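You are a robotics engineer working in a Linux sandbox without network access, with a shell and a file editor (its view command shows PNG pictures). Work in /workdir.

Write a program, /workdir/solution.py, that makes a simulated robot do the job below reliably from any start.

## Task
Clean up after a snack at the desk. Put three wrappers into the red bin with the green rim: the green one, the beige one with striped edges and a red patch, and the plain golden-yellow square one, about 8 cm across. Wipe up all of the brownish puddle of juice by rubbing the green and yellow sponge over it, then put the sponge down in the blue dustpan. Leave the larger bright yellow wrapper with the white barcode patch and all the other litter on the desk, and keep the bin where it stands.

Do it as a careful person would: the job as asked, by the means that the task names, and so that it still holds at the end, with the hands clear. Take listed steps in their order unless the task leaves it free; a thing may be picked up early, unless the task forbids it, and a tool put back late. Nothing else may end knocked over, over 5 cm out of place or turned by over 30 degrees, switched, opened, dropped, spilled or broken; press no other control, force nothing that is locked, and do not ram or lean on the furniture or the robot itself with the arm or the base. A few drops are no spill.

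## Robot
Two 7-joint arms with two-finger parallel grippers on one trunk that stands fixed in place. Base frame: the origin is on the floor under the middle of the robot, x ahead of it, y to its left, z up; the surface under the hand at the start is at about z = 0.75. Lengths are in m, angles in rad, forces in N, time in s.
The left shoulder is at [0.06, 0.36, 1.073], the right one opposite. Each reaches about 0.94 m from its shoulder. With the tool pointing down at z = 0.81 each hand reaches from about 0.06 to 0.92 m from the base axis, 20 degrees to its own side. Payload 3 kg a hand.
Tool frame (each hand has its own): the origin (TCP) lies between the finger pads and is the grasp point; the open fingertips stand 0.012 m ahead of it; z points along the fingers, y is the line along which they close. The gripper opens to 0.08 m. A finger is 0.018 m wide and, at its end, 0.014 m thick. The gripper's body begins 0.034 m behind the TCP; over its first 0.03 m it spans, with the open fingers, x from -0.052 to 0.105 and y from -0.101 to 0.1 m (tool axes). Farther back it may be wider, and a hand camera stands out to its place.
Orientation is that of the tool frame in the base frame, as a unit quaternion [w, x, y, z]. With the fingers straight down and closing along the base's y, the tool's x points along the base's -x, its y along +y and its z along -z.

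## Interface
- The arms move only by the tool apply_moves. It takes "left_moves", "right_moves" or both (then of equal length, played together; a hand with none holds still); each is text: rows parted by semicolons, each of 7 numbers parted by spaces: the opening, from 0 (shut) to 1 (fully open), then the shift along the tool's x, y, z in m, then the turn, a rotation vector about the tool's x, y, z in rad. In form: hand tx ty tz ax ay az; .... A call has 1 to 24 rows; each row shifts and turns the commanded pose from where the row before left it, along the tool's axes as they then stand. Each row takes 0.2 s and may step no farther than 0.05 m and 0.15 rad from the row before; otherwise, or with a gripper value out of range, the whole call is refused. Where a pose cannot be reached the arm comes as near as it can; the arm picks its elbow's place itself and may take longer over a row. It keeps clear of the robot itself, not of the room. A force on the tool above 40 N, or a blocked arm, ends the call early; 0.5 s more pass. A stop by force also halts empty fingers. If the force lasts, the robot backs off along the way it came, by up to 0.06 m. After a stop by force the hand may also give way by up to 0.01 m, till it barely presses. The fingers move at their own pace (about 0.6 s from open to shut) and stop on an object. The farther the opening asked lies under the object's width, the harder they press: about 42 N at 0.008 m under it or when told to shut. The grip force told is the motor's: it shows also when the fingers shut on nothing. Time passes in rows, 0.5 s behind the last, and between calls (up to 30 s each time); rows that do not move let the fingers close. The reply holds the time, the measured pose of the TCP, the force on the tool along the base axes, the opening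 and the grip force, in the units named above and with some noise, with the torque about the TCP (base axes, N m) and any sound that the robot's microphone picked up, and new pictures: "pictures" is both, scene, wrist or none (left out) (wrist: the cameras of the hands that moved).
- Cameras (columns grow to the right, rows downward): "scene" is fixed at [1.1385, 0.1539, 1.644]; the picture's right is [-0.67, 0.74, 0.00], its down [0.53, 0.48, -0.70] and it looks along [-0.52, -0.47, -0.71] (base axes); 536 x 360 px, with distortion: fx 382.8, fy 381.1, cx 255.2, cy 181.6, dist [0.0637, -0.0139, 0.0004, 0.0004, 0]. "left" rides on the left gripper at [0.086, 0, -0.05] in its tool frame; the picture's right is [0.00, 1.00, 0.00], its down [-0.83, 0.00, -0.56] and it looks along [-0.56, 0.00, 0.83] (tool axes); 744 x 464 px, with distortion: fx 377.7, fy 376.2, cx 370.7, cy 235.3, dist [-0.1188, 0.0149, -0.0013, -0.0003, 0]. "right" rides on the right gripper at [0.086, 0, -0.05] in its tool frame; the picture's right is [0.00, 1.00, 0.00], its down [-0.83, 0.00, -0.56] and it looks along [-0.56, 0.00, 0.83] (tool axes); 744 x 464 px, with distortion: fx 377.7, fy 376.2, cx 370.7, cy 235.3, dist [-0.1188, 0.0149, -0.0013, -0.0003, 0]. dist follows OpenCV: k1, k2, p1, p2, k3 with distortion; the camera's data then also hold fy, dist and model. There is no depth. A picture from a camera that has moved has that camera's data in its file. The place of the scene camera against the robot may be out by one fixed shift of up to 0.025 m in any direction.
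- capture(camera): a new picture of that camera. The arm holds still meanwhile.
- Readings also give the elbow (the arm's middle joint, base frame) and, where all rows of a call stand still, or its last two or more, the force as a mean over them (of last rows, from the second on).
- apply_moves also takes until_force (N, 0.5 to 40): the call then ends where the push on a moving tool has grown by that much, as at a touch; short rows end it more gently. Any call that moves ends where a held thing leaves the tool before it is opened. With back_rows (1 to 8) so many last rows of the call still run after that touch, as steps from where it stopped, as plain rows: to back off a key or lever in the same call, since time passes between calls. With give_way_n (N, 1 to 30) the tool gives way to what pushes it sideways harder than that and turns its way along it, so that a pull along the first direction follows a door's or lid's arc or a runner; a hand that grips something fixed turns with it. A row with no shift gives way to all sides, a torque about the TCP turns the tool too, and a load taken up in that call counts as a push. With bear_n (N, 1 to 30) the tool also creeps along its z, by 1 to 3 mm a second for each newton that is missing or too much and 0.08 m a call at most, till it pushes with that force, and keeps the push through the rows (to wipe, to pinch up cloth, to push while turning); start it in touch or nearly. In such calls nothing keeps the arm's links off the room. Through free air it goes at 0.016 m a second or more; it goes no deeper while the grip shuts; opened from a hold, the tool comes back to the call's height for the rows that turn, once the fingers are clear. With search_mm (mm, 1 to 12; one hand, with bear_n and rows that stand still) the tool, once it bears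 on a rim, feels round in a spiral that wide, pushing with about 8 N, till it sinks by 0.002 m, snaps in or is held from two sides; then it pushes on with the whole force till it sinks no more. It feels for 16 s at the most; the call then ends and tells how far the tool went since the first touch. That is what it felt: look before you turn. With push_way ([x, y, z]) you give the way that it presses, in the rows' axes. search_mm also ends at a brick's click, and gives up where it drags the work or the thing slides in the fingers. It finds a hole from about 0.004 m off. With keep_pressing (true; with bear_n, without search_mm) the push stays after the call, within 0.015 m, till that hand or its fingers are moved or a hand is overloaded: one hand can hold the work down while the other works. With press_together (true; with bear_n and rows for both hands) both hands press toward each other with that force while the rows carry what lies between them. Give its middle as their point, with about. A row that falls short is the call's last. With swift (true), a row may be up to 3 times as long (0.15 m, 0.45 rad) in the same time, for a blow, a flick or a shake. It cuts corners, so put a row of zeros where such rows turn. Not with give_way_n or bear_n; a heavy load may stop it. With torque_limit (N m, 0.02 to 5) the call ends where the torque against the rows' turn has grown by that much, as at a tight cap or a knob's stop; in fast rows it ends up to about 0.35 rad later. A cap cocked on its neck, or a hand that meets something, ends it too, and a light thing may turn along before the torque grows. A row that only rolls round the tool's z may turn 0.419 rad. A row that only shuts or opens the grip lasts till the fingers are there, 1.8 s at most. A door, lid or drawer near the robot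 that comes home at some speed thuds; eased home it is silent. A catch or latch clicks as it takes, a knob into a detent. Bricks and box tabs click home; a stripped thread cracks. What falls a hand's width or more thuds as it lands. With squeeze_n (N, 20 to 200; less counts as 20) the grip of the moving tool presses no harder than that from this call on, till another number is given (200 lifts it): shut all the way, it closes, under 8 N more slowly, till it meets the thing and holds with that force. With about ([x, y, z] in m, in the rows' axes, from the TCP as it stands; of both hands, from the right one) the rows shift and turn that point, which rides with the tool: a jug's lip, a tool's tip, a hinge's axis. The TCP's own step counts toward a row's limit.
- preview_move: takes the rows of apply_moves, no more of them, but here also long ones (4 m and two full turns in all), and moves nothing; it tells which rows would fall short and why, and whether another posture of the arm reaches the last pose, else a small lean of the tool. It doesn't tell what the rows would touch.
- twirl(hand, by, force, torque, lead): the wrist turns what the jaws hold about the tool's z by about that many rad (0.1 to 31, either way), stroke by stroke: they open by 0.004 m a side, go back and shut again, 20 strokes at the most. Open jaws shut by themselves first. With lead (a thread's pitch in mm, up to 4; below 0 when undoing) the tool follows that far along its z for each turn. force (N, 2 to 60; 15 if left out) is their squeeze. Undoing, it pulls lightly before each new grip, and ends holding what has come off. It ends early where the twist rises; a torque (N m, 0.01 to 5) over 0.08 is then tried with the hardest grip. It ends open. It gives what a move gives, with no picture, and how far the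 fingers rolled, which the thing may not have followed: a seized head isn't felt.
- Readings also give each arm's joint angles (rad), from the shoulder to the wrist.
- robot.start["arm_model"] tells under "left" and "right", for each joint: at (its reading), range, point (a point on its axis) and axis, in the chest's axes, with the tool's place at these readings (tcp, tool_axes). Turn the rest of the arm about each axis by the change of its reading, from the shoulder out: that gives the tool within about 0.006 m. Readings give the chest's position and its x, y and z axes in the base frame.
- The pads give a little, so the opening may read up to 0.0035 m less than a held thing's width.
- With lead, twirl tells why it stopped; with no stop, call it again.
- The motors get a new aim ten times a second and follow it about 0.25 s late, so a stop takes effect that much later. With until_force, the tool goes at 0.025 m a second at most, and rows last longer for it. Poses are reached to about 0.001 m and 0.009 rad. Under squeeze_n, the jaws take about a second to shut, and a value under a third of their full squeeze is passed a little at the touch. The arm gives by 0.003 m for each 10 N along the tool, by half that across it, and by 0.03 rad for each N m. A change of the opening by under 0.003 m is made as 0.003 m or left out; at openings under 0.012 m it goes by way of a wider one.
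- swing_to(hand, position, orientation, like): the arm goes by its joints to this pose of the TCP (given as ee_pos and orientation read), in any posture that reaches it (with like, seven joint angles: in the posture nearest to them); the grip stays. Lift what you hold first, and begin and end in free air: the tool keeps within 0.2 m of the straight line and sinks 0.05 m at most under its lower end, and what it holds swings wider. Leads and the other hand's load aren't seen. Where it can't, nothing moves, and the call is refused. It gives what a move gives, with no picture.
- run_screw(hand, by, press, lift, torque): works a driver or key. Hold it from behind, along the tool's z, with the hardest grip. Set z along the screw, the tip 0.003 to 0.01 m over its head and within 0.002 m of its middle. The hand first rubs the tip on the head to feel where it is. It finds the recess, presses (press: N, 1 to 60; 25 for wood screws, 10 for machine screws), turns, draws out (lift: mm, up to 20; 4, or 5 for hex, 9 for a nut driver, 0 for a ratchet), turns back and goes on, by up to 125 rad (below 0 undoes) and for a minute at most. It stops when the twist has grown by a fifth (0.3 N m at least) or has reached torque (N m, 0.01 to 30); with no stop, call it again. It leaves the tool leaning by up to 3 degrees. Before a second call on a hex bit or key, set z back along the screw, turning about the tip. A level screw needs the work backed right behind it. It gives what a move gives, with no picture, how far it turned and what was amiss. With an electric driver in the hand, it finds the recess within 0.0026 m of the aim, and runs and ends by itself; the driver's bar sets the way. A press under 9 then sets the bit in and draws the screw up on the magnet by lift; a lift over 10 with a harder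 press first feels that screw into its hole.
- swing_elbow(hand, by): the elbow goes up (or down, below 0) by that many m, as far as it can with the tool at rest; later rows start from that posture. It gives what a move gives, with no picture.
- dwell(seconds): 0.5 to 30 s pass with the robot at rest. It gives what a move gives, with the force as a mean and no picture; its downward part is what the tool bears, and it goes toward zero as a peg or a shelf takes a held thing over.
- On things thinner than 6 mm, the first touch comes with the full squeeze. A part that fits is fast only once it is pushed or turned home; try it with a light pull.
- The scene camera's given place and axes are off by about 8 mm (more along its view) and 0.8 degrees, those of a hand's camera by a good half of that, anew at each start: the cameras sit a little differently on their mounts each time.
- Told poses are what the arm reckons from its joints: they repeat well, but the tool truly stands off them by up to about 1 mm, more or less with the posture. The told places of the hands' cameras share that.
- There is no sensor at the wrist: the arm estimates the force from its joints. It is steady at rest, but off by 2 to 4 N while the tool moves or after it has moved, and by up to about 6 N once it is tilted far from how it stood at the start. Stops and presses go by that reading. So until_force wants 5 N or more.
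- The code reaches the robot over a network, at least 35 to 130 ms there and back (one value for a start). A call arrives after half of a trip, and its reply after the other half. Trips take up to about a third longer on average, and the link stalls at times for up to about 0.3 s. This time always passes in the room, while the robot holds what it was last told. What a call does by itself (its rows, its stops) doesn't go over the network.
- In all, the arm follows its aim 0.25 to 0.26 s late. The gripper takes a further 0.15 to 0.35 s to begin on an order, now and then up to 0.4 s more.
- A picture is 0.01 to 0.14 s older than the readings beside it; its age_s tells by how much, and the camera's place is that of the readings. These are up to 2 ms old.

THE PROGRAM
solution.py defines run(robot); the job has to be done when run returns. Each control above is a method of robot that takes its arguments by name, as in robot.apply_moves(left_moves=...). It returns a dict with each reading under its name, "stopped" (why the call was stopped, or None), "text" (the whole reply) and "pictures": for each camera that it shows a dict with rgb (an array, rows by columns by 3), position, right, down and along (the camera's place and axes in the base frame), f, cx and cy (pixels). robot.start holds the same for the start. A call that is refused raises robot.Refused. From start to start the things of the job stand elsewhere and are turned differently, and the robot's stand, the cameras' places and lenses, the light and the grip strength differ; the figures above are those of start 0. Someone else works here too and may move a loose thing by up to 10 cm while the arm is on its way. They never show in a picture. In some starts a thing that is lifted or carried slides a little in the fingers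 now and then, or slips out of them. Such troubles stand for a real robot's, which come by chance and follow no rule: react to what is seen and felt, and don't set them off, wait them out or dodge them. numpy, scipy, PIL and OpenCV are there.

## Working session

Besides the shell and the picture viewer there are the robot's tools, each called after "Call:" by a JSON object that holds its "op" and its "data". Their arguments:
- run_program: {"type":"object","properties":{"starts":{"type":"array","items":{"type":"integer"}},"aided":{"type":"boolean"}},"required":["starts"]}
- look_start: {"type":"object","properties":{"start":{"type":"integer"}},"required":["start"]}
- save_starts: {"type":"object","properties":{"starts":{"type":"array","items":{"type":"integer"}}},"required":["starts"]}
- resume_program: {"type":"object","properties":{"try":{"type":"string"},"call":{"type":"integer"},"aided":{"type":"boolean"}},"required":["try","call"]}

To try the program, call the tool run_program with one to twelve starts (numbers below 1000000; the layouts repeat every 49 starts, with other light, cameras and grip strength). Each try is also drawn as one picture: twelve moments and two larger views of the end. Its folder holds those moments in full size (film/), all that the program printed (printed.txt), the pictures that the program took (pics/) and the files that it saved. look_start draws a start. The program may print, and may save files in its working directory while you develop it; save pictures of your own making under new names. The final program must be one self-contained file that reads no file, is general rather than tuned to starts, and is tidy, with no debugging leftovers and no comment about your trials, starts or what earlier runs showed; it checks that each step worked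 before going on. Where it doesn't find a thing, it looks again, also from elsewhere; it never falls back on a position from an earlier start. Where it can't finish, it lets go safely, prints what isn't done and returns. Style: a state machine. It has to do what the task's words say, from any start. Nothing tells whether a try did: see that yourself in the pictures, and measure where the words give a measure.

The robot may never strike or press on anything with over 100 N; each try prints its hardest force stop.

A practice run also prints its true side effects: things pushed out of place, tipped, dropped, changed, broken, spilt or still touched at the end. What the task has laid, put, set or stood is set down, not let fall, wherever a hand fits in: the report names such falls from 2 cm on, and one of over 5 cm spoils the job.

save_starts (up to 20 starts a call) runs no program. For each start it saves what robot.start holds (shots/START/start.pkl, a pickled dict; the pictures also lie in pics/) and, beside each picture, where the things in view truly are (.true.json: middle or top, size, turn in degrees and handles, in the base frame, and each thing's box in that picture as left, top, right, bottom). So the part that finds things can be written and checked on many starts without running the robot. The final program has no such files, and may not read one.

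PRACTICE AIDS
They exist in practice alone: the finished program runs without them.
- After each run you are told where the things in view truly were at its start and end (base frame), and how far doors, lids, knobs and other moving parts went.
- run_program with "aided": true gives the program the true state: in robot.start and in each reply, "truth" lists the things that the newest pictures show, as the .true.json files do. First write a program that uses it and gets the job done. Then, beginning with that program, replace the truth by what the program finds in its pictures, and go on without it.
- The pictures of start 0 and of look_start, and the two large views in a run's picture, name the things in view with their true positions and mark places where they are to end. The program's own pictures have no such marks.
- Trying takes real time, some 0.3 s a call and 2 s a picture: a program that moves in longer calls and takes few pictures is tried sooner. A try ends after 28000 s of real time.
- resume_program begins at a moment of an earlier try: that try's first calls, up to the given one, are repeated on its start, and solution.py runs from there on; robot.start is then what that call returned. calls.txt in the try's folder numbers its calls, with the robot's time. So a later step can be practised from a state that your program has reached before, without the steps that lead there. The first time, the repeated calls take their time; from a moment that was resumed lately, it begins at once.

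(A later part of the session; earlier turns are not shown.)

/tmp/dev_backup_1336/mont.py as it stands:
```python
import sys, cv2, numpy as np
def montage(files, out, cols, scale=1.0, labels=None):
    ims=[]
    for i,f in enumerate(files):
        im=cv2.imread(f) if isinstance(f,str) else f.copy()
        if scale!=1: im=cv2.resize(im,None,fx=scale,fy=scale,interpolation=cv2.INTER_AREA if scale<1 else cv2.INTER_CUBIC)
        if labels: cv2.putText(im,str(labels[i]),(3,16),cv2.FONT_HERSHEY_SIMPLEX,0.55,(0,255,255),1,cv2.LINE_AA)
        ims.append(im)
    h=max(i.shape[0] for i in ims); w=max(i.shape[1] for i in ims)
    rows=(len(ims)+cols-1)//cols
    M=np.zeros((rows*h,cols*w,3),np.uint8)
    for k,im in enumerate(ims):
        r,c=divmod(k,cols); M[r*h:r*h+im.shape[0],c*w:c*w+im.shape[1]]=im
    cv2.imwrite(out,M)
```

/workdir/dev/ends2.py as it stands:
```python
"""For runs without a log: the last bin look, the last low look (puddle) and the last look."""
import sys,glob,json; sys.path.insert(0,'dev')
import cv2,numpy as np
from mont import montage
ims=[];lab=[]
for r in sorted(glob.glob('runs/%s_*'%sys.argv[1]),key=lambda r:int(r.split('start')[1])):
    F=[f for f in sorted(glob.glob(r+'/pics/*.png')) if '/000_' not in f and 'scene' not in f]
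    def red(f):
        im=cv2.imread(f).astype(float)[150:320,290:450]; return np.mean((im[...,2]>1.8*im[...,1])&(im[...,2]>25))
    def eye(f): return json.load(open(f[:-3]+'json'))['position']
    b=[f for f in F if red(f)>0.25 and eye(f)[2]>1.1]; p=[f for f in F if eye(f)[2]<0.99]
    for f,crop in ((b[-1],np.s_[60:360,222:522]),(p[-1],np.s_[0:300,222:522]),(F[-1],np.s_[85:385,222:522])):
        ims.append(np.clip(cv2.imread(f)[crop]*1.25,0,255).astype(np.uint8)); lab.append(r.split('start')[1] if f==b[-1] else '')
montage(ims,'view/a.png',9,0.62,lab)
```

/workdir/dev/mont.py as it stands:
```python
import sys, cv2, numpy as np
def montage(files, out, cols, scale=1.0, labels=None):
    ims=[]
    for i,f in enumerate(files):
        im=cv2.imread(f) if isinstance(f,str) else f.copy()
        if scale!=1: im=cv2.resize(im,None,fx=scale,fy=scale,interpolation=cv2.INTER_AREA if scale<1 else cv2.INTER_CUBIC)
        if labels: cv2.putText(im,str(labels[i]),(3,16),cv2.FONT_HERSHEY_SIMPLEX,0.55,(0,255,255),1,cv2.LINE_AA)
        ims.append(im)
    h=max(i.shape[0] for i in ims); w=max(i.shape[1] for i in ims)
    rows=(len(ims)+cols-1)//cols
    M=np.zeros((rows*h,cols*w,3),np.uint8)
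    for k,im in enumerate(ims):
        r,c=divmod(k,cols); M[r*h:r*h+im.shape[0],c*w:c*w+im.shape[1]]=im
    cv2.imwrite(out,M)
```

View /workdir/view/a.png

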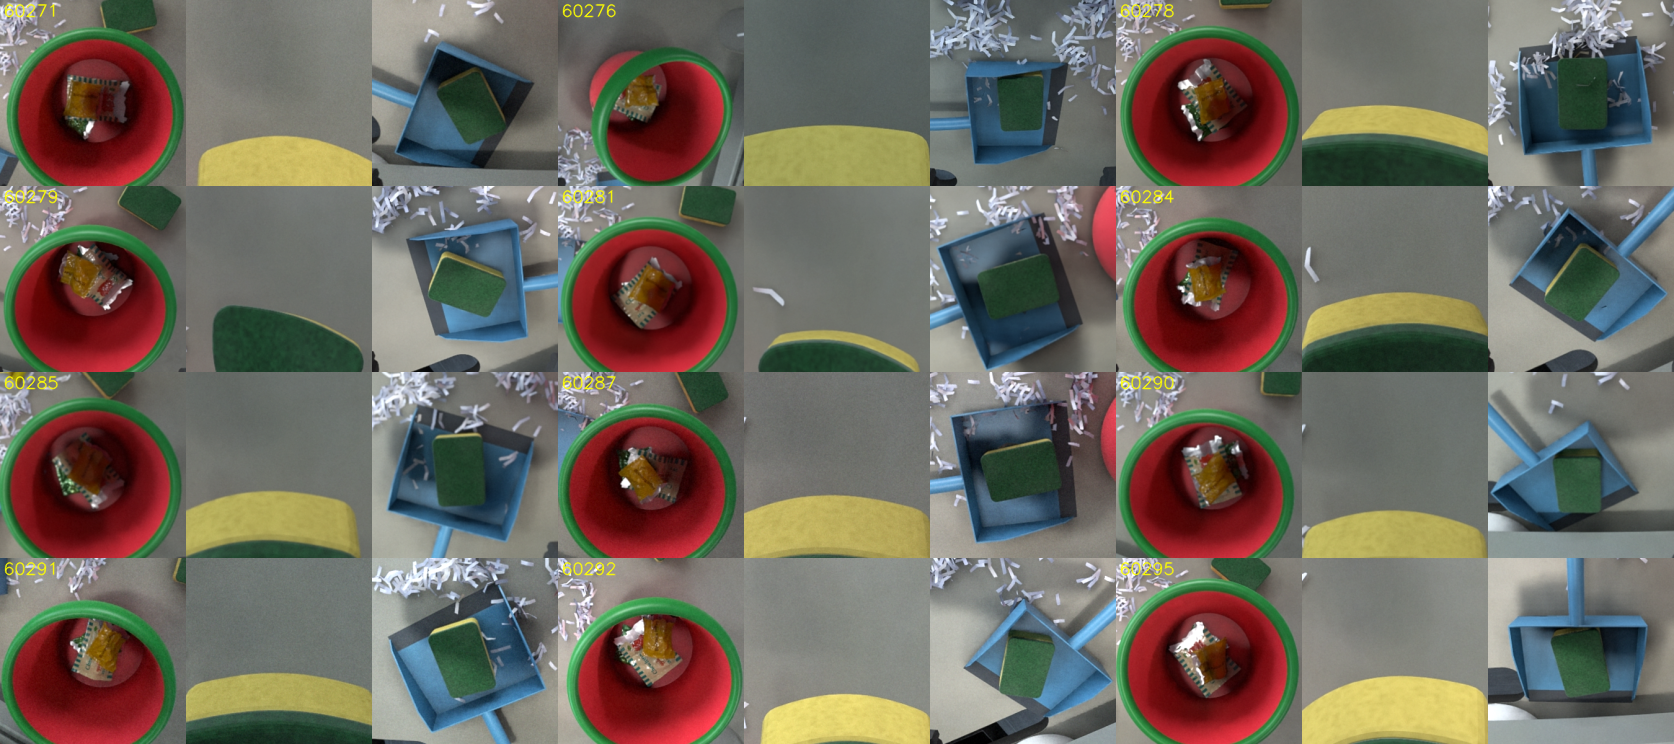

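View /workdir/view/b.png

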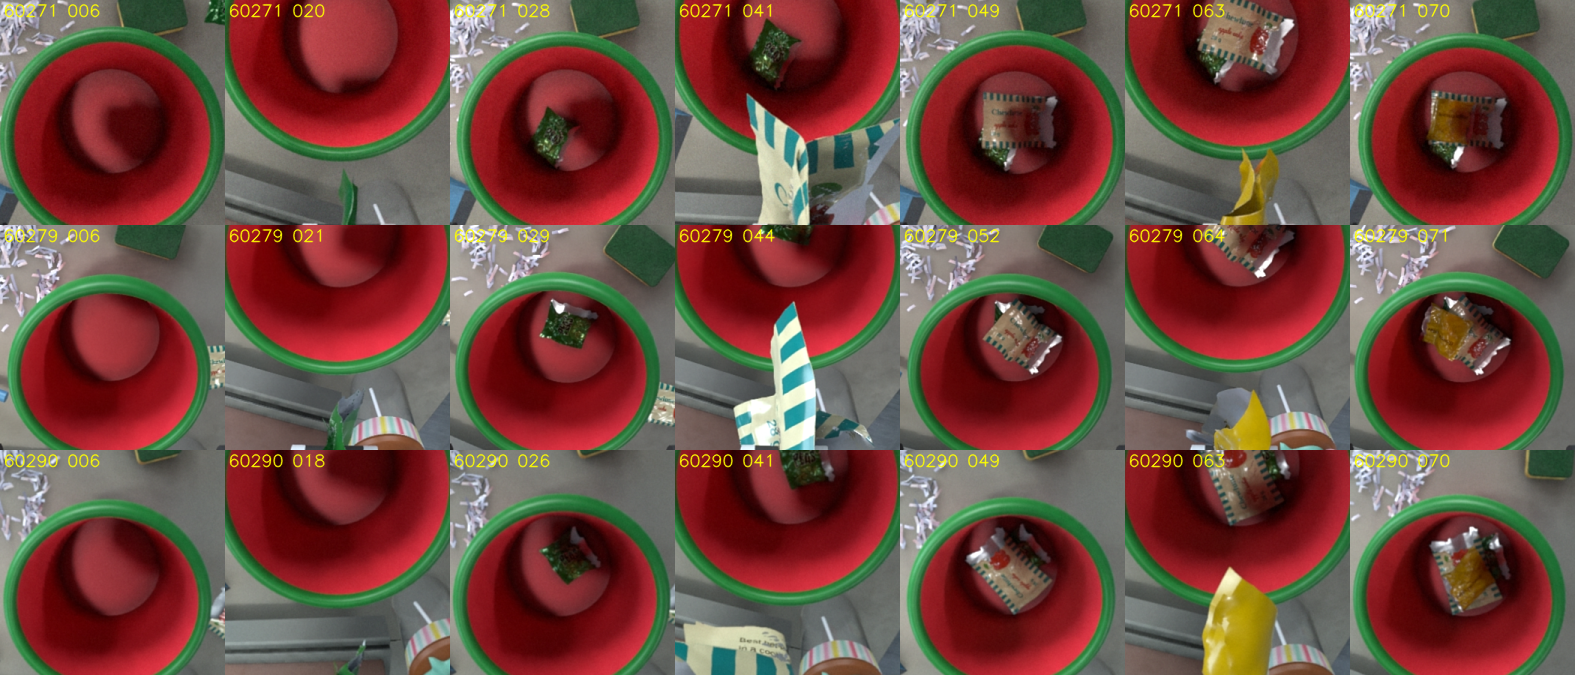

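Call:
{"op": "run_program", "data": {"starts": [60297,60298,60301,60306,60309,60310,60312,60315,60317,60318,60270,60272]}}

```text
start 60297: the program ran to its end; ended at 193 s after 87 calls; force stops 0; side effects: none; picture: runs/052_start60297/film.png
truly, at the start (base frame, m): toffee wrapper middle [0.329, -0.043, 0.757], turned -180.0 degrees; red bin middle [0.728, -0.273, 0.849], turned 82.0 degrees; pea snack wrapper middle [0.462, -0.008, 0.755], turned -170.0 degrees; cake wrapper middle [0.744, -0.05, 0.754], turned -148.0 degrees; sponge middle [0.46, -0.146, 0.766]; desk dustpan middle [0.824, -0.54, 0.778], turned 167.0 degrees
truly, at the end (base frame, m): toffee wrapper middle [0.723, -0.299, 0.769]; red bin middle [0.728, -0.273, 0.849], turned 82.0 degrees; pea snack wrapper middle [0.751, -0.296, 0.758]; cake wrapper middle [0.726, -0.262, 0.763]; sponge middle [0.86, -0.559, 0.769], turned -15.0 degrees; desk dustpan middle [0.824, -0.54, 0.778], turned 167.0 degrees

start 60298: the program ran to its end; ended at 204 s after 89 calls; force stops 0; side effects: none; picture: runs/052_start60298/film.png
truly, at the start (base frame, m): toffee wrapper middle [0.329, -0.035, 0.757], turned 33.0 degrees; red bin middle [0.785, -0.234, 0.849], turned -86.0 degrees; pea snack wrapper middle [0.517, -0.045, 0.755], turned -138.0 degrees; cake wrapper middle [0.775, -0.002, 0.754], turned 54.0 degrees; sponge middle [0.569, -0.174, 0.766]; desk dustpan middle [0.867, -0.467, 0.778], turned 178.0 degrees; wafer wrapper middle [0.47, -0.393, 0.756], turned -39.0 degrees
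truly, at the end (base frame, m): toffee wrapper middle [0.766, -0.2, 0.768]; red bin middle [0.785, -0.234, 0.849], turned -86.0 degrees; pea snack wrapper middle [0.791, -0.247, 0.758]; cake wrapper middle [0.784, -0.242, 0.766]; sponge middle [0.911, -0.48, 0.769], turned -170.0 degrees; desk dustpan middle [0.867, -0.467, 0.778], turned 178.0 degrees

start 60301: the program ran to its end; ended at 197 s after 90 calls; force stops 0; side effects: none; picture: runs/052_start60301/film.png
truly, at the start (base frame, m): toffee wrapper middle [0.318, -0.013, 0.757], turned -126.0 degrees; red bin middle [0.68, -0.25, 0.849], turned -90.0 degrees; pea snack wrapper middle [0.561, -0.035, 0.755], turned 29.0 degrees; cake wrapper middle [0.734, 0.01, 0.754], turned -135.0 degrees; sponge middle [0.501, -0.212, 0.766]; desk dustpan middle [0.748, -0.54, 0.778], turned -13.0 degrees; green bin ring middle [0.68, -0.25, 0.938], turned -90.0 degrees; wafer wrapper middle [0.42, -0.393, 0.756], turned -39.0 degrees
truly, at the end (base frame, m): red bin middle [0.68, -0.25, 0.849], turned -90.0 degrees; pea snack wrapper middle [0.705, -0.266, 0.759]; cake wrapper middle [0.674, -0.253, 0.762]; sponge middle [0.695, -0.528, 0.769], turned 177.0 degrees; desk dustpan middle [0.748, -0.54, 0.778], turned -13.0 degrees; green bin ring middle [0.68, -0.25, 0.938], turned -90.0 degrees

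start 60306: the program ran to its end; ended at 193 s after 84 calls; force stops 0; side effects: none; picture: runs/052_start60306/film.png
truly, at the start (base frame, m): toffee wrapper middle [0.44, -0.067, 0.757], turned -23.0 degrees; red bin middle [0.71, -0.245, 0.849], turned -16.0 degrees; pea snack wrapper middle [0.57, 0.028, 0.755], turned -143.0 degrees; cake wrapper middle [0.754, -0.008, 0.754], turned 70.0 degrees; sponge middle [0.53, -0.19, 0.766]; desk dustpan middle [0.748, -0.577, 0.778], turned 76.0 degrees; green bin ring middle [0.71, -0.245, 0.938], turned -16.0 degrees; wafer wrapper middle [0.47, -0.393, 0.756], turned -39.0 degrees
truly, at the end (base frame, m): toffee wrapper middle [0.73, -0.236, 0.773]; red bin middle [0.71, -0.245, 0.849], turned -16.0 degrees; pea snack wrapper middle [0.683, -0.239, 0.759]; cake wrapper middle [0.717, -0.246, 0.761]; sponge middle [0.734, -0.629, 0.769]; desk dustpan middle [0.748, -0.577, 0.778], turned 76.0 degrees

start 60309: the program ran to its end; ended at 187 s after 87 calls; force stops 1, the hardest at 40 N; side effects: none; picture: runs/052_start60309/film.png
truly, at the start (base frame, m): toffee wrapper middle [0.381, 0.028, 0.757], turned 108.0 degrees; red bin middle [0.73, -0.25, 0.849], turned -90.0 degrees; pea snack wrapper middle [0.484, -0.062, 0.755], turned -94.0 degrees; cake wrapper middle [0.656, -0.053, 0.754], turned 165.0 degrees; sponge middle [0.527, -0.225, 0.766]; desk dustpan middle [0.796, -0.525, 0.778], turned 155.0 degrees; green bin ring middle [0.73, -0.25, 0.938], turned -90.0 degrees
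truly, at the end (base frame, m): toffee wrapper middle [0.719, -0.253, 0.779]; red bin middle [0.73, -0.25, 0.849], turned -90.0 degrees; pea snack wrapper middle [0.721, -0.245, 0.758]; cake wrapper middle [0.731, -0.258, 0.763]; sponge middle [0.839, -0.542, 0.769], turned -24.0 degrees; desk dustpan middle [0.796, -0.525, 0.778], turned 155.0 degrees

start 60310: the program ran to its end; ended at 191 s after 86 calls; force stops 0; side effects: none; picture: runs/052_start60310/film.png
truly, at the start (base frame, m): toffee wrapper middle [0.46, 0.013, 0.757], turned -97.0 degrees; red bin middle [0.73, -0.25, 0.849], turned -90.0 degrees; pea snack wrapper middle [0.588, -0.075, 0.755], turned 171.0 degrees; cake wrapper middle [0.731, -0.002, 0.754], turned -142.0 degrees; sponge middle [0.528, -0.22, 0.766]; desk dustpan middle [0.87, -0.527, 0.778], turned -144.0 degrees; green bin ring middle [0.73, -0.25, 0.938], turned -90.0 degrees; wafer wrapper middle [0.47, -0.393, 0.756], turned -39.0 degrees
truly, at the end (base frame, m): toffee wrapper middle [0.748, -0.248, 0.769]; red bin middle [0.73, -0.25, 0.849], turned -90.0 degrees; pea snack wrapper middle [0.713, -0.227, 0.758]; cake wrapper middle [0.73, -0.258, 0.761]; sponge middle [0.896, -0.482, 0.769]; desk dustpan middle [0.87, -0.527, 0.778], turned -144.0 degrees

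start 60312: the program ran to its end; ended at 200 s after 87 calls; force stops 0; side effects: none; picture: runs/052_start60312/film.png
truly, at the start (base frame, m): toffee wrapper middle [0.338, -0.03, 0.757], turned 118.0 degrees; red bin middle [0.76, -0.28, 0.849], turned 88.0 degrees; pea snack wrapper middle [0.662, 0.014, 0.755], turned -174.0 degrees; cake wrapper middle [0.811, 0.013, 0.754], turned -45.0 degrees; sponge middle [0.565, -0.143, 0.766]; desk dustpan middle [0.851, -0.532, 0.778], turned -162.0 degrees; green bin ring middle [0.76, -0.28, 0.938], turned 88.0 degrees
truly, at the end (base frame, m): red bin middle [0.76, -0.28, 0.849], turned 88.0 degrees; pea snack wrapper middle [0.791, -0.288, 0.758]; cake wrapper middle [0.76, -0.272, 0.763]; sponge middle [0.89, -0.519, 0.769], turned -161.0 degrees; desk dustpan middle [0.851, -0.532, 0.778], turned -162.0 degrees

start 60315: the program ran to its end; ended at 193 s after 86 calls; force stops 0; side effects: none; picture: runs/052_start60315/film.png
truly, at the start (base frame, m): toffee wrapper middle [0.405, -0.061, 0.757], turned 19.0 degrees; red bin middle [0.68, -0.25, 0.849], turned -90.0 degrees; pea snack wrapper middle [0.552, -0.064, 0.755], turned 38.0 degrees; cake wrapper middle [0.747, -0.003, 0.754], turned -166.0 degrees; sponge middle [0.501, -0.196, 0.766]; desk dustpan middle [0.719, -0.608, 0.778], turned 178.0 degrees; green bin ring middle [0.68, -0.25, 0.938], turned -90.0 degrees; wafer wrapper middle [0.42, -0.393, 0.756], turned -39.0 degrees
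truly, at the end (base frame, m): toffee wrapper middle [0.681, -0.252, 0.77]; red bin middle [0.68, -0.25, 0.849], turned -90.0 degrees; pea snack wrapper middle [0.655, -0.251, 0.758]; cake wrapper middle [0.681, -0.256, 0.764]; sponge middle [0.768, -0.61, 0.769], turned -7.0 degrees; desk dustpan middle [0.719, -0.608, 0.778], turned 178.0 degrees; green bin ring middle [0.68, -0.25, 0.938], turned -90.0 degrees

start 60317: the program ran to its end; ended at 195 s after 86 calls; force stops 0; side effects: none; picture: runs/052_start60317/film.png
truly, at the start (base frame, m): toffee wrapper middle [0.295, -0.141, 0.757], turned -44.0 degrees; red bin middle [0.73, -0.25, 0.849], turned -90.0 degrees; pea snack wrapper middle [0.53, -0.032, 0.755], turned 14.0 degrees; cake wrapper middle [0.659, -0.056, 0.754], turned 104.0 degrees; sponge middle [0.506, -0.186, 0.766]; desk dustpan middle [0.765, -0.507, 0.778], turned 98.0 degrees; green bin ring middle [0.73, -0.25, 0.938], turned -90.0 degrees; wafer wrapper middle [0.47, -0.393, 0.756], turned -39.0 degrees
truly, at the end (base frame, m): red bin middle [0.73, -0.25, 0.849], turned -90.0 degrees; pea snack wrapper middle [0.716, -0.264, 0.758]; cake wrapper middle [0.73, -0.254, 0.761]; sponge middle [0.772, -0.556, 0.769], turned -25.0 degrees; desk dustpan middle [0.765, -0.507, 0.778], turned 98.0 degrees

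start 60318: the program ran to its end; ended at 188 s after 85 calls; force stops 0; side effects: none; picture: runs/052_start60318/film.png
truly, at the start (base frame, m): toffee wrapper middle [0.412, -0.103, 0.757], turned 168.0 degrees; red bin middle [0.802, -0.265, 0.849], turned 9.0 degrees; pea snack wrapper middle [0.474, 0.02, 0.755], turned 143.0 degrees; cake wrapper middle [0.829, -0.022, 0.754], turned 72.0 degrees; sponge middle [0.581, -0.168, 0.766]; desk dustpan middle [0.85, -0.528, 0.778], turned -90.0 degrees; wafer wrapper middle [0.52, -0.393, 0.756], turned -39.0 degrees
truly, at the end (base frame, m): toffee wrapper middle [0.8, -0.252, 0.776]; red bin middle [0.802, -0.265, 0.849], turned 9.0 degrees; pea snack wrapper middle [0.831, -0.256, 0.759]; cake wrapper middle [0.791, -0.262, 0.762]; sponge middle [0.842, -0.478, 0.769], turned 84.0 degrees; desk dustpan middle [0.85, -0.528, 0.778], turned -90.0 degrees

start 60270: the program ran to its end; ended at 188 s after 83 calls; force stops 0; side effects: none; picture: runs/052_start60270/film.png
truly, at the start (base frame, m): toffee wrapper middle [0.423, -0.122, 0.757], turned 123.0 degrees; red bin middle [0.771, -0.288, 0.849], turned -87.0 degrees; pea snack wrapper middle [0.553, -0.055, 0.755], turned 21.0 degrees; cake wrapper middle [0.794, -0.048, 0.754], turned 105.0 degrees; sponge middle [0.555, -0.18, 0.766]; desk dustpan middle [0.788, -0.571, 0.778], turned 128.0 degrees; wafer wrapper middle [0.47, -0.443, 0.756], turned -39.0 degrees; green bin ring middle [0.771, -0.288, 0.938], turned -87.0 degrees
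truly, at the end (base frame, m): toffee wrapper middle [0.78, -0.289, 0.783]; red bin middle [0.771, -0.288, 0.849], turned -87.0 degrees; pea snack wrapper middle [0.767, -0.287, 0.758]; cake wrapper middle [0.776, -0.274, 0.766]; sponge middle [0.813, -0.611, 0.769], turned 132.0 degrees; desk dustpan middle [0.788, -0.571, 0.778], turned 128.0 degrees

start 60272: the program ran to its end; ended at 191 s after 87 calls; force stops 0; side effects: none; picture: runs/052_start60272/film.png
truly, at the start (base frame, m): toffee wrapper middle [0.353, -0.099, 0.757], turned 33.0 degrees; red bin middle [0.771, -0.277, 0.849], turned -1.0 degrees; pea snack wrapper middle [0.664, -0.076, 0.755], turned 14.0 degrees; cake wrapper middle [0.807, -0.039, 0.754], turned 106.0 degrees; sponge middle [0.555, -0.212, 0.766]; desk dustpan middle [0.827, -0.583, 0.778], turned 155.0 degrees; green bin ring middle [0.771, -0.277, 0.938], turned -1.0 degrees; wafer wrapper middle [0.52, -0.393, 0.756], turned -39.0 degrees
truly, at the end (base frame, m): toffee wrapper middle [0.761, -0.259, 0.782]; red bin middle [0.771, -0.277, 0.849], turned -1.0 degrees; pea snack wrapper middle [0.77, -0.273, 0.759]; cake wrapper middle [0.78, -0.264, 0.767]; sponge middle [0.869, -0.605, 0.769], turned -8.0 degrees; desk dustpan middle [0.827, -0.583, 0.778], turned 155.0 degrees
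```

```bash
cd /workdir; cat runs/052_*/printed.txt | head; python3 dev/ends2.py 052; cut -c1-170 runs/052_start60309/calls.txt | sed -n '1,4p;48,64p'; grep -c . runs/052_start60309/calls.txt; grep -n -i "stop\|40" runs/052_start60309/calls.txt | cut -c1-100 | head -5
```

```text
1 5.0 s apply_moves
2 8.0 s apply_moves
3 8.0 s capture
4 11.3 s apply_moves
48 97.0 s apply_moves
49 97.0 s capture
50 99.1 s apply_moves
51 103.2 s apply_moves
52 105.2 s apply_moves
53 106.5 s apply_moves
54 108.7 s apply_moves
55 108.7 s capture
56 112.1 s apply_moves
57 112.1 s capture
58 116.2 s apply_moves
59 116.3 s capture
60 124.0 s apply_moves
61 124.1 s capture
62 126.3 s apply_moves
63 128.2 s apply_moves
64 130.2 s apply_moves
87
18:18 40.5 s apply_moves
40:40 84.0 s apply_moves
```

View /workdir/view/a.png

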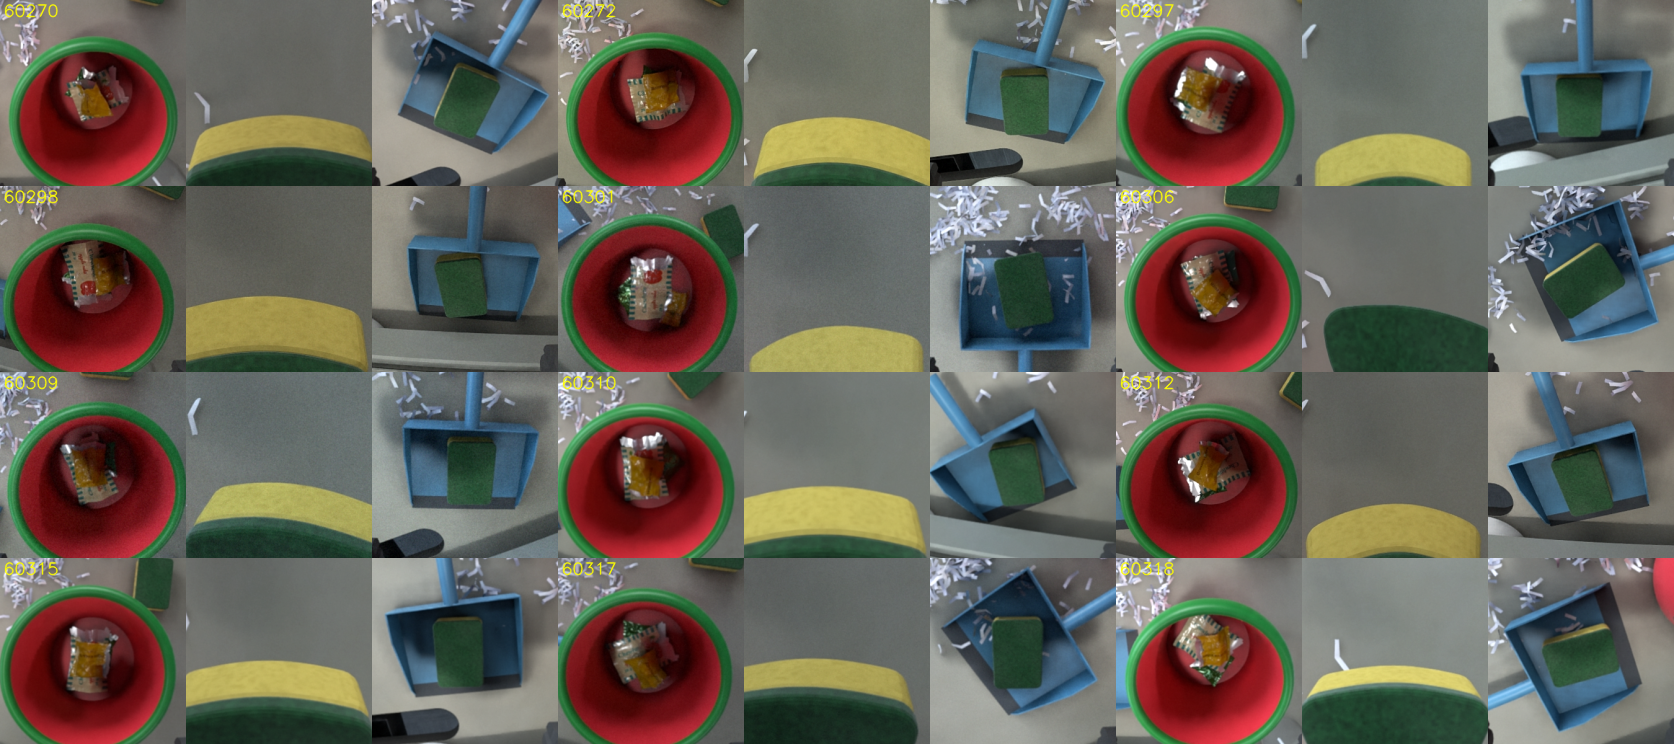

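Call:
{"op": "run_program", "data": {"starts": [60273,60274,60275,60277,60280,60282,60283,60286,60288,60289,60293,60294]}}

```text
start 60273: the program ran to its end; ended at 185 s after 85 calls; force stops 0; side effects: none; picture: runs/053_start60273/film.png
truly, at the start (base frame, m): toffee wrapper middle [0.366, -0.093, 0.757], turned 50.0 degrees; red bin middle [0.736, -0.268, 0.849], turned 90.0 degrees; pea snack wrapper middle [0.532, -0.044, 0.755], turned -79.0 degrees; cake wrapper middle [0.738, -0.004, 0.754], turned 72.0 degrees; sponge middle [0.561, -0.172, 0.766]; desk dustpan middle [0.87, -0.561, 0.778], turned -77.0 degrees; green bin ring middle [0.736, -0.268, 0.938], turned 90.0 degrees
truly, at the end (base frame, m): red bin middle [0.736, -0.268, 0.849], turned 90.0 degrees; pea snack wrapper middle [0.756, -0.275, 0.758]; cake wrapper middle [0.751, -0.264, 0.765]; sponge middle [0.855, -0.514, 0.769], turned -118.0 degrees; desk dustpan middle [0.87, -0.561, 0.778], turned -77.0 degrees

start 60274: the program ran to its end; ended at 196 s after 86 calls; force stops 0; side effects: none; picture: runs/053_start60274/film.png
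truly, at the start (base frame, m): toffee wrapper middle [0.297, -0.1, 0.757], turned 31.0 degrees; red bin middle [0.73, -0.25, 0.849], turned -90.0 degrees; pea snack wrapper middle [0.516, -0.063, 0.755], turned -134.0 degrees; cake wrapper middle [0.703, -0.065, 0.754], turned 170.0 degrees; sponge middle [0.538, -0.186, 0.766]; desk dustpan middle [0.856, -0.527, 0.778], turned 56.0 degrees; green bin ring middle [0.73, -0.25, 0.938], turned -90.0 degrees
truly, at the end (base frame, m): toffee wrapper middle [0.731, -0.216, 0.771]; red bin middle [0.73, -0.25, 0.849], turned -90.0 degrees; pea snack wrapper middle [0.761, -0.242, 0.758]; cake wrapper middle [0.73, -0.245, 0.761]; sponge middle [0.826, -0.57, 0.769], turned -135.0 degrees; desk dustpan middle [0.856, -0.527, 0.778], turned 56.0 degrees

start 60275: the program ran to its end; ended at 196 s after 88 calls; force stops 0; side effects: none; picture: runs/053_start60275/film.png
truly, at the start (base frame, m): toffee wrapper middle [0.264, -0.1, 0.757], turned -36.0 degrees; red bin middle [0.652, -0.219, 0.849], turned 0.0 degrees; pea snack wrapper middle [0.55, -0.026, 0.755], turned -138.0 degrees; cake wrapper middle [0.713, 0.003, 0.754], turned -16.0 degrees; sponge middle [0.426, -0.097, 0.766]; desk dustpan middle [0.686, -0.544, 0.778], turned 97.0 degrees; green bin ring middle [0.652, -0.219, 0.938], turned 0.0 degrees; wafer wrapper middle [0.42, -0.393, 0.756], turned -39.0 degrees
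truly, at the end (base frame, m): toffee wrapper middle [0.671, -0.225, 0.783]; red bin middle [0.652, -0.219, 0.849], turned 0.0 degrees; pea snack wrapper middle [0.681, -0.233, 0.758]; cake wrapper middle [0.658, -0.222, 0.766]; sponge middle [0.688, -0.602, 0.769], turned -13.0 degrees; desk dustpan middle [0.686, -0.544, 0.778], turned 97.0 degrees; green bin ring middle [0.652, -0.219, 0.938], turned 0.0 degrees

start 60277: the program ran to its end; ended at 187 s after 85 calls; force stops 0; side effects: none; picture: runs/053_start60277/film.png
truly, at the start (base frame, m): toffee wrapper middle [0.442, -0.029, 0.757], turned -27.0 degrees; red bin middle [0.697, -0.287, 0.849], turned 95.0 degrees; pea snack wrapper middle [0.562, -0.062, 0.755], turned -154.0 degrees; cake wrapper middle [0.768, 0.012, 0.754], turned 41.0 degrees; sponge middle [0.469, -0.199, 0.766]; desk dustpan middle [0.73, -0.617, 0.778], turned -149.0 degrees; green bin ring middle [0.697, -0.287, 0.938], turned 95.0 degrees
truly, at the end (base frame, m): toffee wrapper middle [0.694, -0.276, 0.779]; red bin middle [0.697, -0.287, 0.849], turned 95.0 degrees; pea snack wrapper middle [0.7, -0.279, 0.758]; cake wrapper middle [0.701, -0.299, 0.762]; sponge middle [0.767, -0.592, 0.769], turned 25.0 degrees; desk dustpan middle [0.73, -0.617, 0.778], turned -149.0 degrees; green bin ring middle [0.697, -0.287, 0.938], turned 95.0 degrees

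start 60280: the program ran to its end; ended at 182 s after 85 calls; force stops 0; side effects: none; picture: runs/053_start60280/film.png
truly, at the start (base frame, m): toffee wrapper middle [0.354, -0.012, 0.757], turned 14.0 degrees; red bin middle [0.785, -0.282, 0.849], turned -84.0 degrees; pea snack wrapper middle [0.551, 0.018, 0.755], turned -66.0 degrees; cake wrapper middle [0.775, -0.038, 0.754], turned 15.0 degrees; sponge middle [0.536, -0.126, 0.766]; desk dustpan middle [0.804, -0.555, 0.778], turned -156.0 degrees; green bin ring middle [0.785, -0.282, 0.938], turned -84.0 degrees; wafer wrapper middle [0.47, -0.393, 0.756], turned -39.0 degrees
truly, at the end (base frame, m): red bin middle [0.785, -0.282, 0.849], turned -83.0 degrees; pea snack wrapper middle [0.784, -0.271, 0.758]; cake wrapper middle [0.778, -0.281, 0.762]; sponge middle [0.843, -0.536, 0.769]; desk dustpan middle [0.804, -0.555, 0.778], turned -156.0 degrees

start 60282: the program ran to its end; ended at 181 s after 82 calls; force stops 0; side effects: none; picture: runs/053_start60282/film.png
truly, at the start (base frame, m): toffee wrapper middle [0.468, -0.013, 0.757], turned 42.0 degrees; red bin middle [0.714, -0.245, 0.849], turned -166.0 degrees; pea snack wrapper middle [0.598, 0.02, 0.755], turned -157.0 degrees; cake wrapper middle [0.808, 0.004, 0.754], turned -159.0 degrees; sponge middle [0.509, -0.142, 0.766]; desk dustpan middle [0.81, -0.576, 0.778], turned -95.0 degrees; green bin ring middle [0.714, -0.245, 0.938], turned -166.0 degrees
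truly, at the end (base frame, m): toffee wrapper middle [0.707, -0.236, 0.77]; red bin middle [0.714, -0.245, 0.849], turned -166.0 degrees; pea snack wrapper middle [0.744, -0.267, 0.759]; cake wrapper middle [0.709, -0.238, 0.761]; sponge middle [0.817, -0.522, 0.769], turned 167.0 degrees; desk dustpan middle [0.81, -0.576, 0.778], turned -95.0 degrees

start 60283: the program ran to its end; ended at 194 s after 86 calls; force stops 0; side effects: none; picture: runs/053_start60283/film.png
truly, at the start (base frame, m): toffee wrapper middle [0.4, -0.088, 0.757], turned -73.0 degrees; red bin middle [0.78, -0.25, 0.849], turned -90.0 degrees; pea snack wrapper middle [0.584, 0.001, 0.755], turned -126.0 degrees; cake wrapper middle [0.835, -0.05, 0.754], turned -88.0 degrees; sponge middle [0.573, -0.162, 0.766]; desk dustpan middle [0.824, -0.551, 0.778], turned 53.0 degrees
truly, at the end (base frame, m): toffee wrapper middle [0.78, -0.208, 0.776]; red bin middle [0.78, -0.25, 0.849], turned -90.0 degrees; pea snack wrapper middle [0.773, -0.258, 0.758]; cake wrapper middle [0.791, -0.245, 0.763]; sponge middle [0.787, -0.593, 0.769]; desk dustpan middle [0.824, -0.551, 0.778], turned 53.0 degrees

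start 60286: the program ran to its end; ended at 195 s after 86 calls; force stops 0; side effects: none; picture: runs/053_start60286/film.png
truly, at the start (base frame, m): toffee wrapper middle [0.385, -0.087, 0.757], turned 11.0 degrees; red bin middle [0.78, -0.25, 0.849], turned -90.0 degrees; pea snack wrapper middle [0.739, 0.009, 0.755], turned -41.0 degrees; cake wrapper middle [0.866, -0.021, 0.754], turned 101.0 degrees; sponge middle [0.578, -0.171, 0.766]; desk dustpan middle [0.836, -0.535, 0.778], turned 76.0 degrees; green bin ring middle [0.78, -0.25, 0.938], turned -90.0 degrees
truly, at the end (base frame, m): toffee wrapper middle [0.78, -0.233, 0.782]; red bin middle [0.78, -0.25, 0.849], turned -90.0 degrees; pea snack wrapper middle [0.756, -0.256, 0.759]; cake wrapper middle [0.785, -0.253, 0.764]; sponge middle [0.818, -0.588, 0.769], turned 174.0 degrees; desk dustpan middle [0.836, -0.535, 0.778], turned 76.0 degrees

start 60288: the program ran to its end; ended at 185 s after 84 calls; force stops 0; side effects: none; picture: runs/053_start60288/film.png
truly, at the start (base frame, m): toffee wrapper middle [0.339, -0.018, 0.757], turned -158.0 degrees; red bin middle [0.78, -0.25, 0.849], turned -90.0 degrees; pea snack wrapper middle [0.501, -0.054, 0.755], turned 179.0 degrees; cake wrapper middle [0.724, 0.012, 0.754], turned -116.0 degrees; sponge middle [0.545, -0.152, 0.766]; desk dustpan middle [0.797, -0.543, 0.778], turned -164.0 degrees; green bin ring middle [0.78, -0.25, 0.938], turned -90.0 degrees
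truly, at the end (base frame, m): toffee wrapper middle [0.769, -0.238, 0.773]; red bin middle [0.78, -0.25, 0.849], turned -90.0 degrees; pea snack wrapper middle [0.766, -0.284, 0.759]; cake wrapper middle [0.794, -0.258, 0.763]; sponge middle [0.839, -0.525, 0.769]; desk dustpan middle [0.797, -0.543, 0.778], turned -164.0 degrees

start 60289: the program ran to its end; ended at 202 s after 90 calls; force stops 0; side effects: none; picture: runs/053_start60289/film.png
truly, at the start (base frame, m): toffee wrapper middle [0.402, -0.151, 0.757], turned -122.0 degrees; red bin middle [0.765, -0.281, 0.849], turned -93.0 degrees; pea snack wrapper middle [0.609, -0.016, 0.755], turned -166.0 degrees; cake wrapper middle [0.761, -0.028, 0.754], turned -174.0 degrees; sponge middle [0.567, -0.2, 0.766]; desk dustpan middle [0.902, -0.581, 0.778], turned -33.0 degrees; green bin ring middle [0.765, -0.281, 0.938], turned -93.0 degrees; wafer wrapper middle [0.52, -0.443, 0.756], turned -39.0 degrees
truly, at the end (base frame, m): toffee wrapper middle [0.728, -0.31, 0.779]; red bin middle [0.765, -0.281, 0.849], turned -93.0 degrees; pea snack wrapper middle [0.778, -0.27, 0.759]; cake wrapper middle [0.757, -0.284, 0.769]; sponge middle [0.852, -0.556, 0.769], turned 172.0 degrees; desk dustpan middle [0.902, -0.581, 0.778], turned -33.0 degrees

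start 60293: the program ran to its end; ended at 187 s after 88 calls; force stops 0; side effects: none; picture: runs/053_start60293/film.png
truly, at the start (base frame, m): toffee wrapper middle [0.326, -0.106, 0.757], turned -87.0 degrees; red bin middle [0.715, -0.248, 0.849], turned 20.0 degrees; pea snack wrapper middle [0.617, -0.008, 0.755], turned -49.0 degrees; cake wrapper middle [0.832, 0.005, 0.754], turned -55.0 degrees; sponge middle [0.442, -0.099, 0.766]; desk dustpan middle [0.784, -0.515, 0.778], turned 10.0 degrees; green bin ring middle [0.715, -0.248, 0.938], turned 20.0 degrees
truly, at the end (base frame, m): red bin middle [0.715, -0.248, 0.849], turned 20.0 degrees; pea snack wrapper middle [0.73, -0.225, 0.758]; cake wrapper middle [0.708, -0.243, 0.765]; sponge middle [0.73, -0.524, 0.769], turned 2.0 degrees; desk dustpan middle [0.784, -0.515, 0.778], turned 10.0 degrees

start 60294: the program ran to its end; ended at 189 s after 84 calls; force stops 0; side effects: none; picture: runs/053_start60294/film.png
truly, at the start (base frame, m): toffee wrapper middle [0.359, -0.121, 0.757], turned -32.0 degrees; red bin middle [0.78, -0.25, 0.849], turned -90.0 degrees; pea snack wrapper middle [0.499, 0.024, 0.755], turned -119.0 degrees; cake wrapper middle [0.796, 0.014, 0.754], turned -81.0 degrees; sponge middle [0.519, -0.113, 0.766]; desk dustpan middle [0.852, -0.551, 0.778], turned -86.0 degrees
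truly, at the end (base frame, m): toffee wrapper middle [0.776, -0.247, 0.783]; red bin middle [0.78, -0.25, 0.849], turned -90.0 degrees; pea snack wrapper middle [0.778, -0.243, 0.758]; cake wrapper middle [0.789, -0.246, 0.765]; sponge middle [0.84, -0.497, 0.769], turned 73.0 degrees; desk dustpan middle [0.852, -0.551, 0.778], turned -86.0 degrees
```

```bash
cd /workdir; cat runs/053_*/printed.txt | head; python3 dev/ends2.py 053
```

```text
(no output)
```

View /workdir/view/a.png

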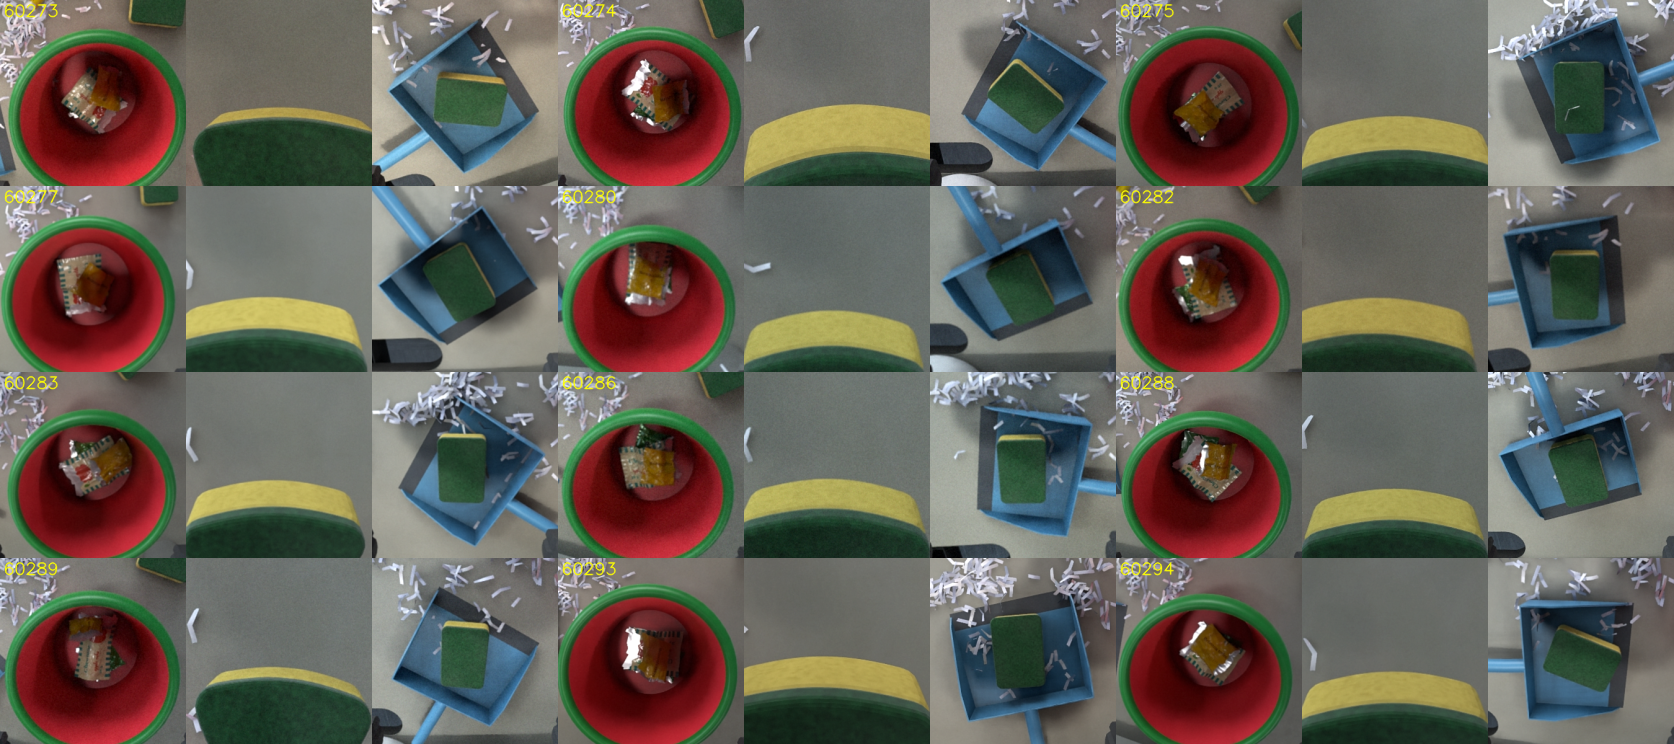

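Call:
{"op": "run_program", "data": {"starts": [60296,60299,60300,60302,60303,60304,60305]}}

```text
start 60296: the program ran to its end; ended at 189 s after 83 calls; force stops 0; side effects: none; picture: runs/054_start60296/film.png
truly, at the start (base frame, m): toffee wrapper middle [0.375, -0.026, 0.757], turned 9.0 degrees; red bin middle [0.757, -0.26, 0.849], turned 89.0 degrees; pea snack wrapper middle [0.52, -0.019, 0.755], turned 75.0 degrees; cake wrapper middle [0.795, -0.026, 0.754], turned -71.0 degrees; sponge middle [0.516, -0.155, 0.766]; desk dustpan middle [0.792, -0.545, 0.778], turned -33.0 degrees; wafer wrapper middle [0.47, -0.393, 0.756], turned -39.0 degrees
truly, at the end (base frame, m): toffee wrapper middle [0.748, -0.255, 0.785]; red bin middle [0.757, -0.26, 0.849], turned 89.0 degrees; pea snack wrapper middle [0.747, -0.262, 0.759]; cake wrapper middle [0.767, -0.266, 0.766]; sponge middle [0.747, -0.518, 0.769], turned 156.0 degrees; desk dustpan middle [0.792, -0.545, 0.778], turned -33.0 degrees

start 60299: the program ran to its end; ended at 198 s after 85 calls; force stops 0; side effects: none; picture: runs/054_start60299/film.png
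truly, at the start (base frame, m): toffee wrapper middle [0.421, -0.028, 0.757], turned -160.0 degrees; red bin middle [0.758, -0.264, 0.849], turned -176.0 degrees; pea snack wrapper middle [0.658, 0.019, 0.755], turned 64.0 degrees; cake wrapper middle [0.855, -0.038, 0.754], turned -110.0 degrees; sponge middle [0.576, -0.23, 0.766]; desk dustpan middle [0.837, -0.516, 0.778], turned -163.0 degrees
truly, at the end (base frame, m): toffee wrapper middle [0.755, -0.289, 0.776]; red bin middle [0.758, -0.264, 0.849], turned -176.0 degrees; pea snack wrapper middle [0.757, -0.235, 0.759]; cake wrapper middle [0.754, -0.272, 0.762]; sponge middle [0.881, -0.501, 0.769], turned 22.0 degrees; desk dustpan middle [0.837, -0.516, 0.778], turned -163.0 degrees

start 60300: the program ran to its end; ended at 196 s after 91 calls; force stops 0; side effects: none; picture: runs/054_start60300/film.png
truly, at the start (base frame, m): toffee wrapper middle [0.325, -0.076, 0.757], turned -56.0 degrees; red bin middle [0.68, -0.25, 0.849], turned -90.0 degrees; pea snack wrapper middle [0.542, -0.077, 0.755], turned -27.0 degrees; cake wrapper middle [0.75, 0.015, 0.754], turned -166.0 degrees; sponge middle [0.46, -0.213, 0.766]; desk dustpan middle [0.741, -0.571, 0.778], turned 17.0 degrees; green bin ring middle [0.68, -0.25, 0.938], turned -90.0 degrees; wafer wrapper middle [0.42, -0.393, 0.756], turned -39.0 degrees
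truly, at the end (base frame, m): red bin middle [0.68, -0.25, 0.849], turned -90.0 degrees; pea snack wrapper middle [0.693, -0.262, 0.758]; cake wrapper middle [0.675, -0.253, 0.761]; sponge middle [0.69, -0.586, 0.769], turned -168.0 degrees; desk dustpan middle [0.741, -0.571, 0.778], turned 17.0 degrees; green bin ring middle [0.68, -0.25, 0.938], turned -90.0 degrees

start 60302: the program ran to its end; ended at 186 s after 85 calls; force stops 0; side effects: none; picture: runs/054_start60302/film.png
truly, at the start (base frame, m): toffee wrapper middle [0.466, 0.026, 0.757], turned 77.0 degrees; red bin middle [0.754, -0.242, 0.849], turned 16.0 degrees; pea snack wrapper middle [0.595, 0.016, 0.755], turned 124.0 degrees; cake wrapper middle [0.742, 0.013, 0.754], turned 37.0 degrees; sponge middle [0.53, -0.19, 0.766]; desk dustpan middle [0.785, -0.606, 0.778], turned 74.0 degrees; green bin ring middle [0.754, -0.242, 0.938], turned 16.0 degrees; wafer wrapper middle [0.47, -0.393, 0.756], turned -39.0 degrees
truly, at the end (base frame, m): toffee wrapper middle [0.75, -0.234, 0.773]; red bin middle [0.754, -0.242, 0.849], turned 16.0 degrees; pea snack wrapper middle [0.738, -0.244, 0.758]; cake wrapper middle [0.763, -0.246, 0.762]; sponge middle [0.767, -0.663, 0.769], turned 168.0 degrees; desk dustpan middle [0.785, -0.606, 0.778], turned 74.0 degrees

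start 60303: the program ran to its end; ended at 185 s after 85 calls; force stops 0; side effects: none; picture: runs/054_start60303/film.png
truly, at the start (base frame, m): toffee wrapper middle [0.397, -0.088, 0.757], turned 109.0 degrees; red bin middle [0.755, -0.314, 0.849], turned -17.0 degrees; pea snack wrapper middle [0.584, 0.027, 0.755], turned -73.0 degrees; cake wrapper middle [0.813, -0.088, 0.754], turned 160.0 degrees; sponge middle [0.609, -0.116, 0.766]; desk dustpan middle [0.779, -0.623, 0.778], turned 32.0 degrees; green bin ring middle [0.755, -0.314, 0.938], turned -17.0 degrees
truly, at the end (base frame, m): toffee wrapper middle [0.758, -0.326, 0.777]; red bin middle [0.755, -0.314, 0.849], turned -17.0 degrees; pea snack wrapper middle [0.763, -0.328, 0.758]; cake wrapper middle [0.748, -0.32, 0.762]; sponge middle [0.732, -0.649, 0.769], turned -24.0 degrees; desk dustpan middle [0.779, -0.623, 0.778], turned 32.0 degrees

start 60304: the program ran to its end; ended at 185 s after 86 calls; force stops 1, the hardest at 41 N; side effects: none; picture: runs/054_start60304/film.png
truly, at the start (base frame, m): toffee wrapper middle [0.282, -0.093, 0.757], turned -54.0 degrees; red bin middle [0.698, -0.262, 0.849], turned -119.0 degrees; pea snack wrapper middle [0.434, -0.02, 0.755], turned 20.0 degrees; cake wrapper middle [0.674, -0.005, 0.754], turned 34.0 degrees; sponge middle [0.414, -0.121, 0.766]; desk dustpan middle [0.708, -0.567, 0.778], turned -178.0 degrees; green bin ring middle [0.698, -0.262, 0.938], turned -119.0 degrees
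truly, at the end (base frame, m): toffee wrapper middle [0.697, -0.288, 0.777]; red bin middle [0.698, -0.262, 0.849], turned -119.0 degrees; pea snack wrapper middle [0.671, -0.268, 0.759]; cake wrapper middle [0.703, -0.256, 0.766]; sponge middle [0.758, -0.567, 0.769], turned 176.0 degrees; desk dustpan middle [0.708, -0.567, 0.778], turned -178.0 degrees; green bin ring middle [0.698, -0.262, 0.938], turned -119.0 degrees

start 60305: the program ran to its end; ended at 186 s after 83 calls; force stops 0; side effects: none; picture: runs/054_start60305/film.png
truly, at the start (base frame, m): toffee wrapper middle [0.468, -0.034, 0.757], turned -129.0 degrees; red bin middle [0.73, -0.25, 0.849], turned -90.0 degrees; pea snack wrapper middle [0.569, -0.032, 0.755], turned -90.0 degrees; cake wrapper middle [0.765, -0.004, 0.754], turned -55.0 degrees; sponge middle [0.516, -0.168, 0.766]; desk dustpan middle [0.766, -0.573, 0.778], turned 31.0 degrees; green bin ring middle [0.73, -0.25, 0.938], turned -90.0 degrees
truly, at the end (base frame, m): toffee wrapper middle [0.731, -0.253, 0.783]; red bin middle [0.73, -0.25, 0.849], turned -90.0 degrees; pea snack wrapper middle [0.768, -0.245, 0.758]; cake wrapper middle [0.725, -0.24, 0.763]; sponge middle [0.722, -0.593, 0.769], turned -156.0 degrees; desk dustpan middle [0.766, -0.573, 0.778], turned 31.0 degrees
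```

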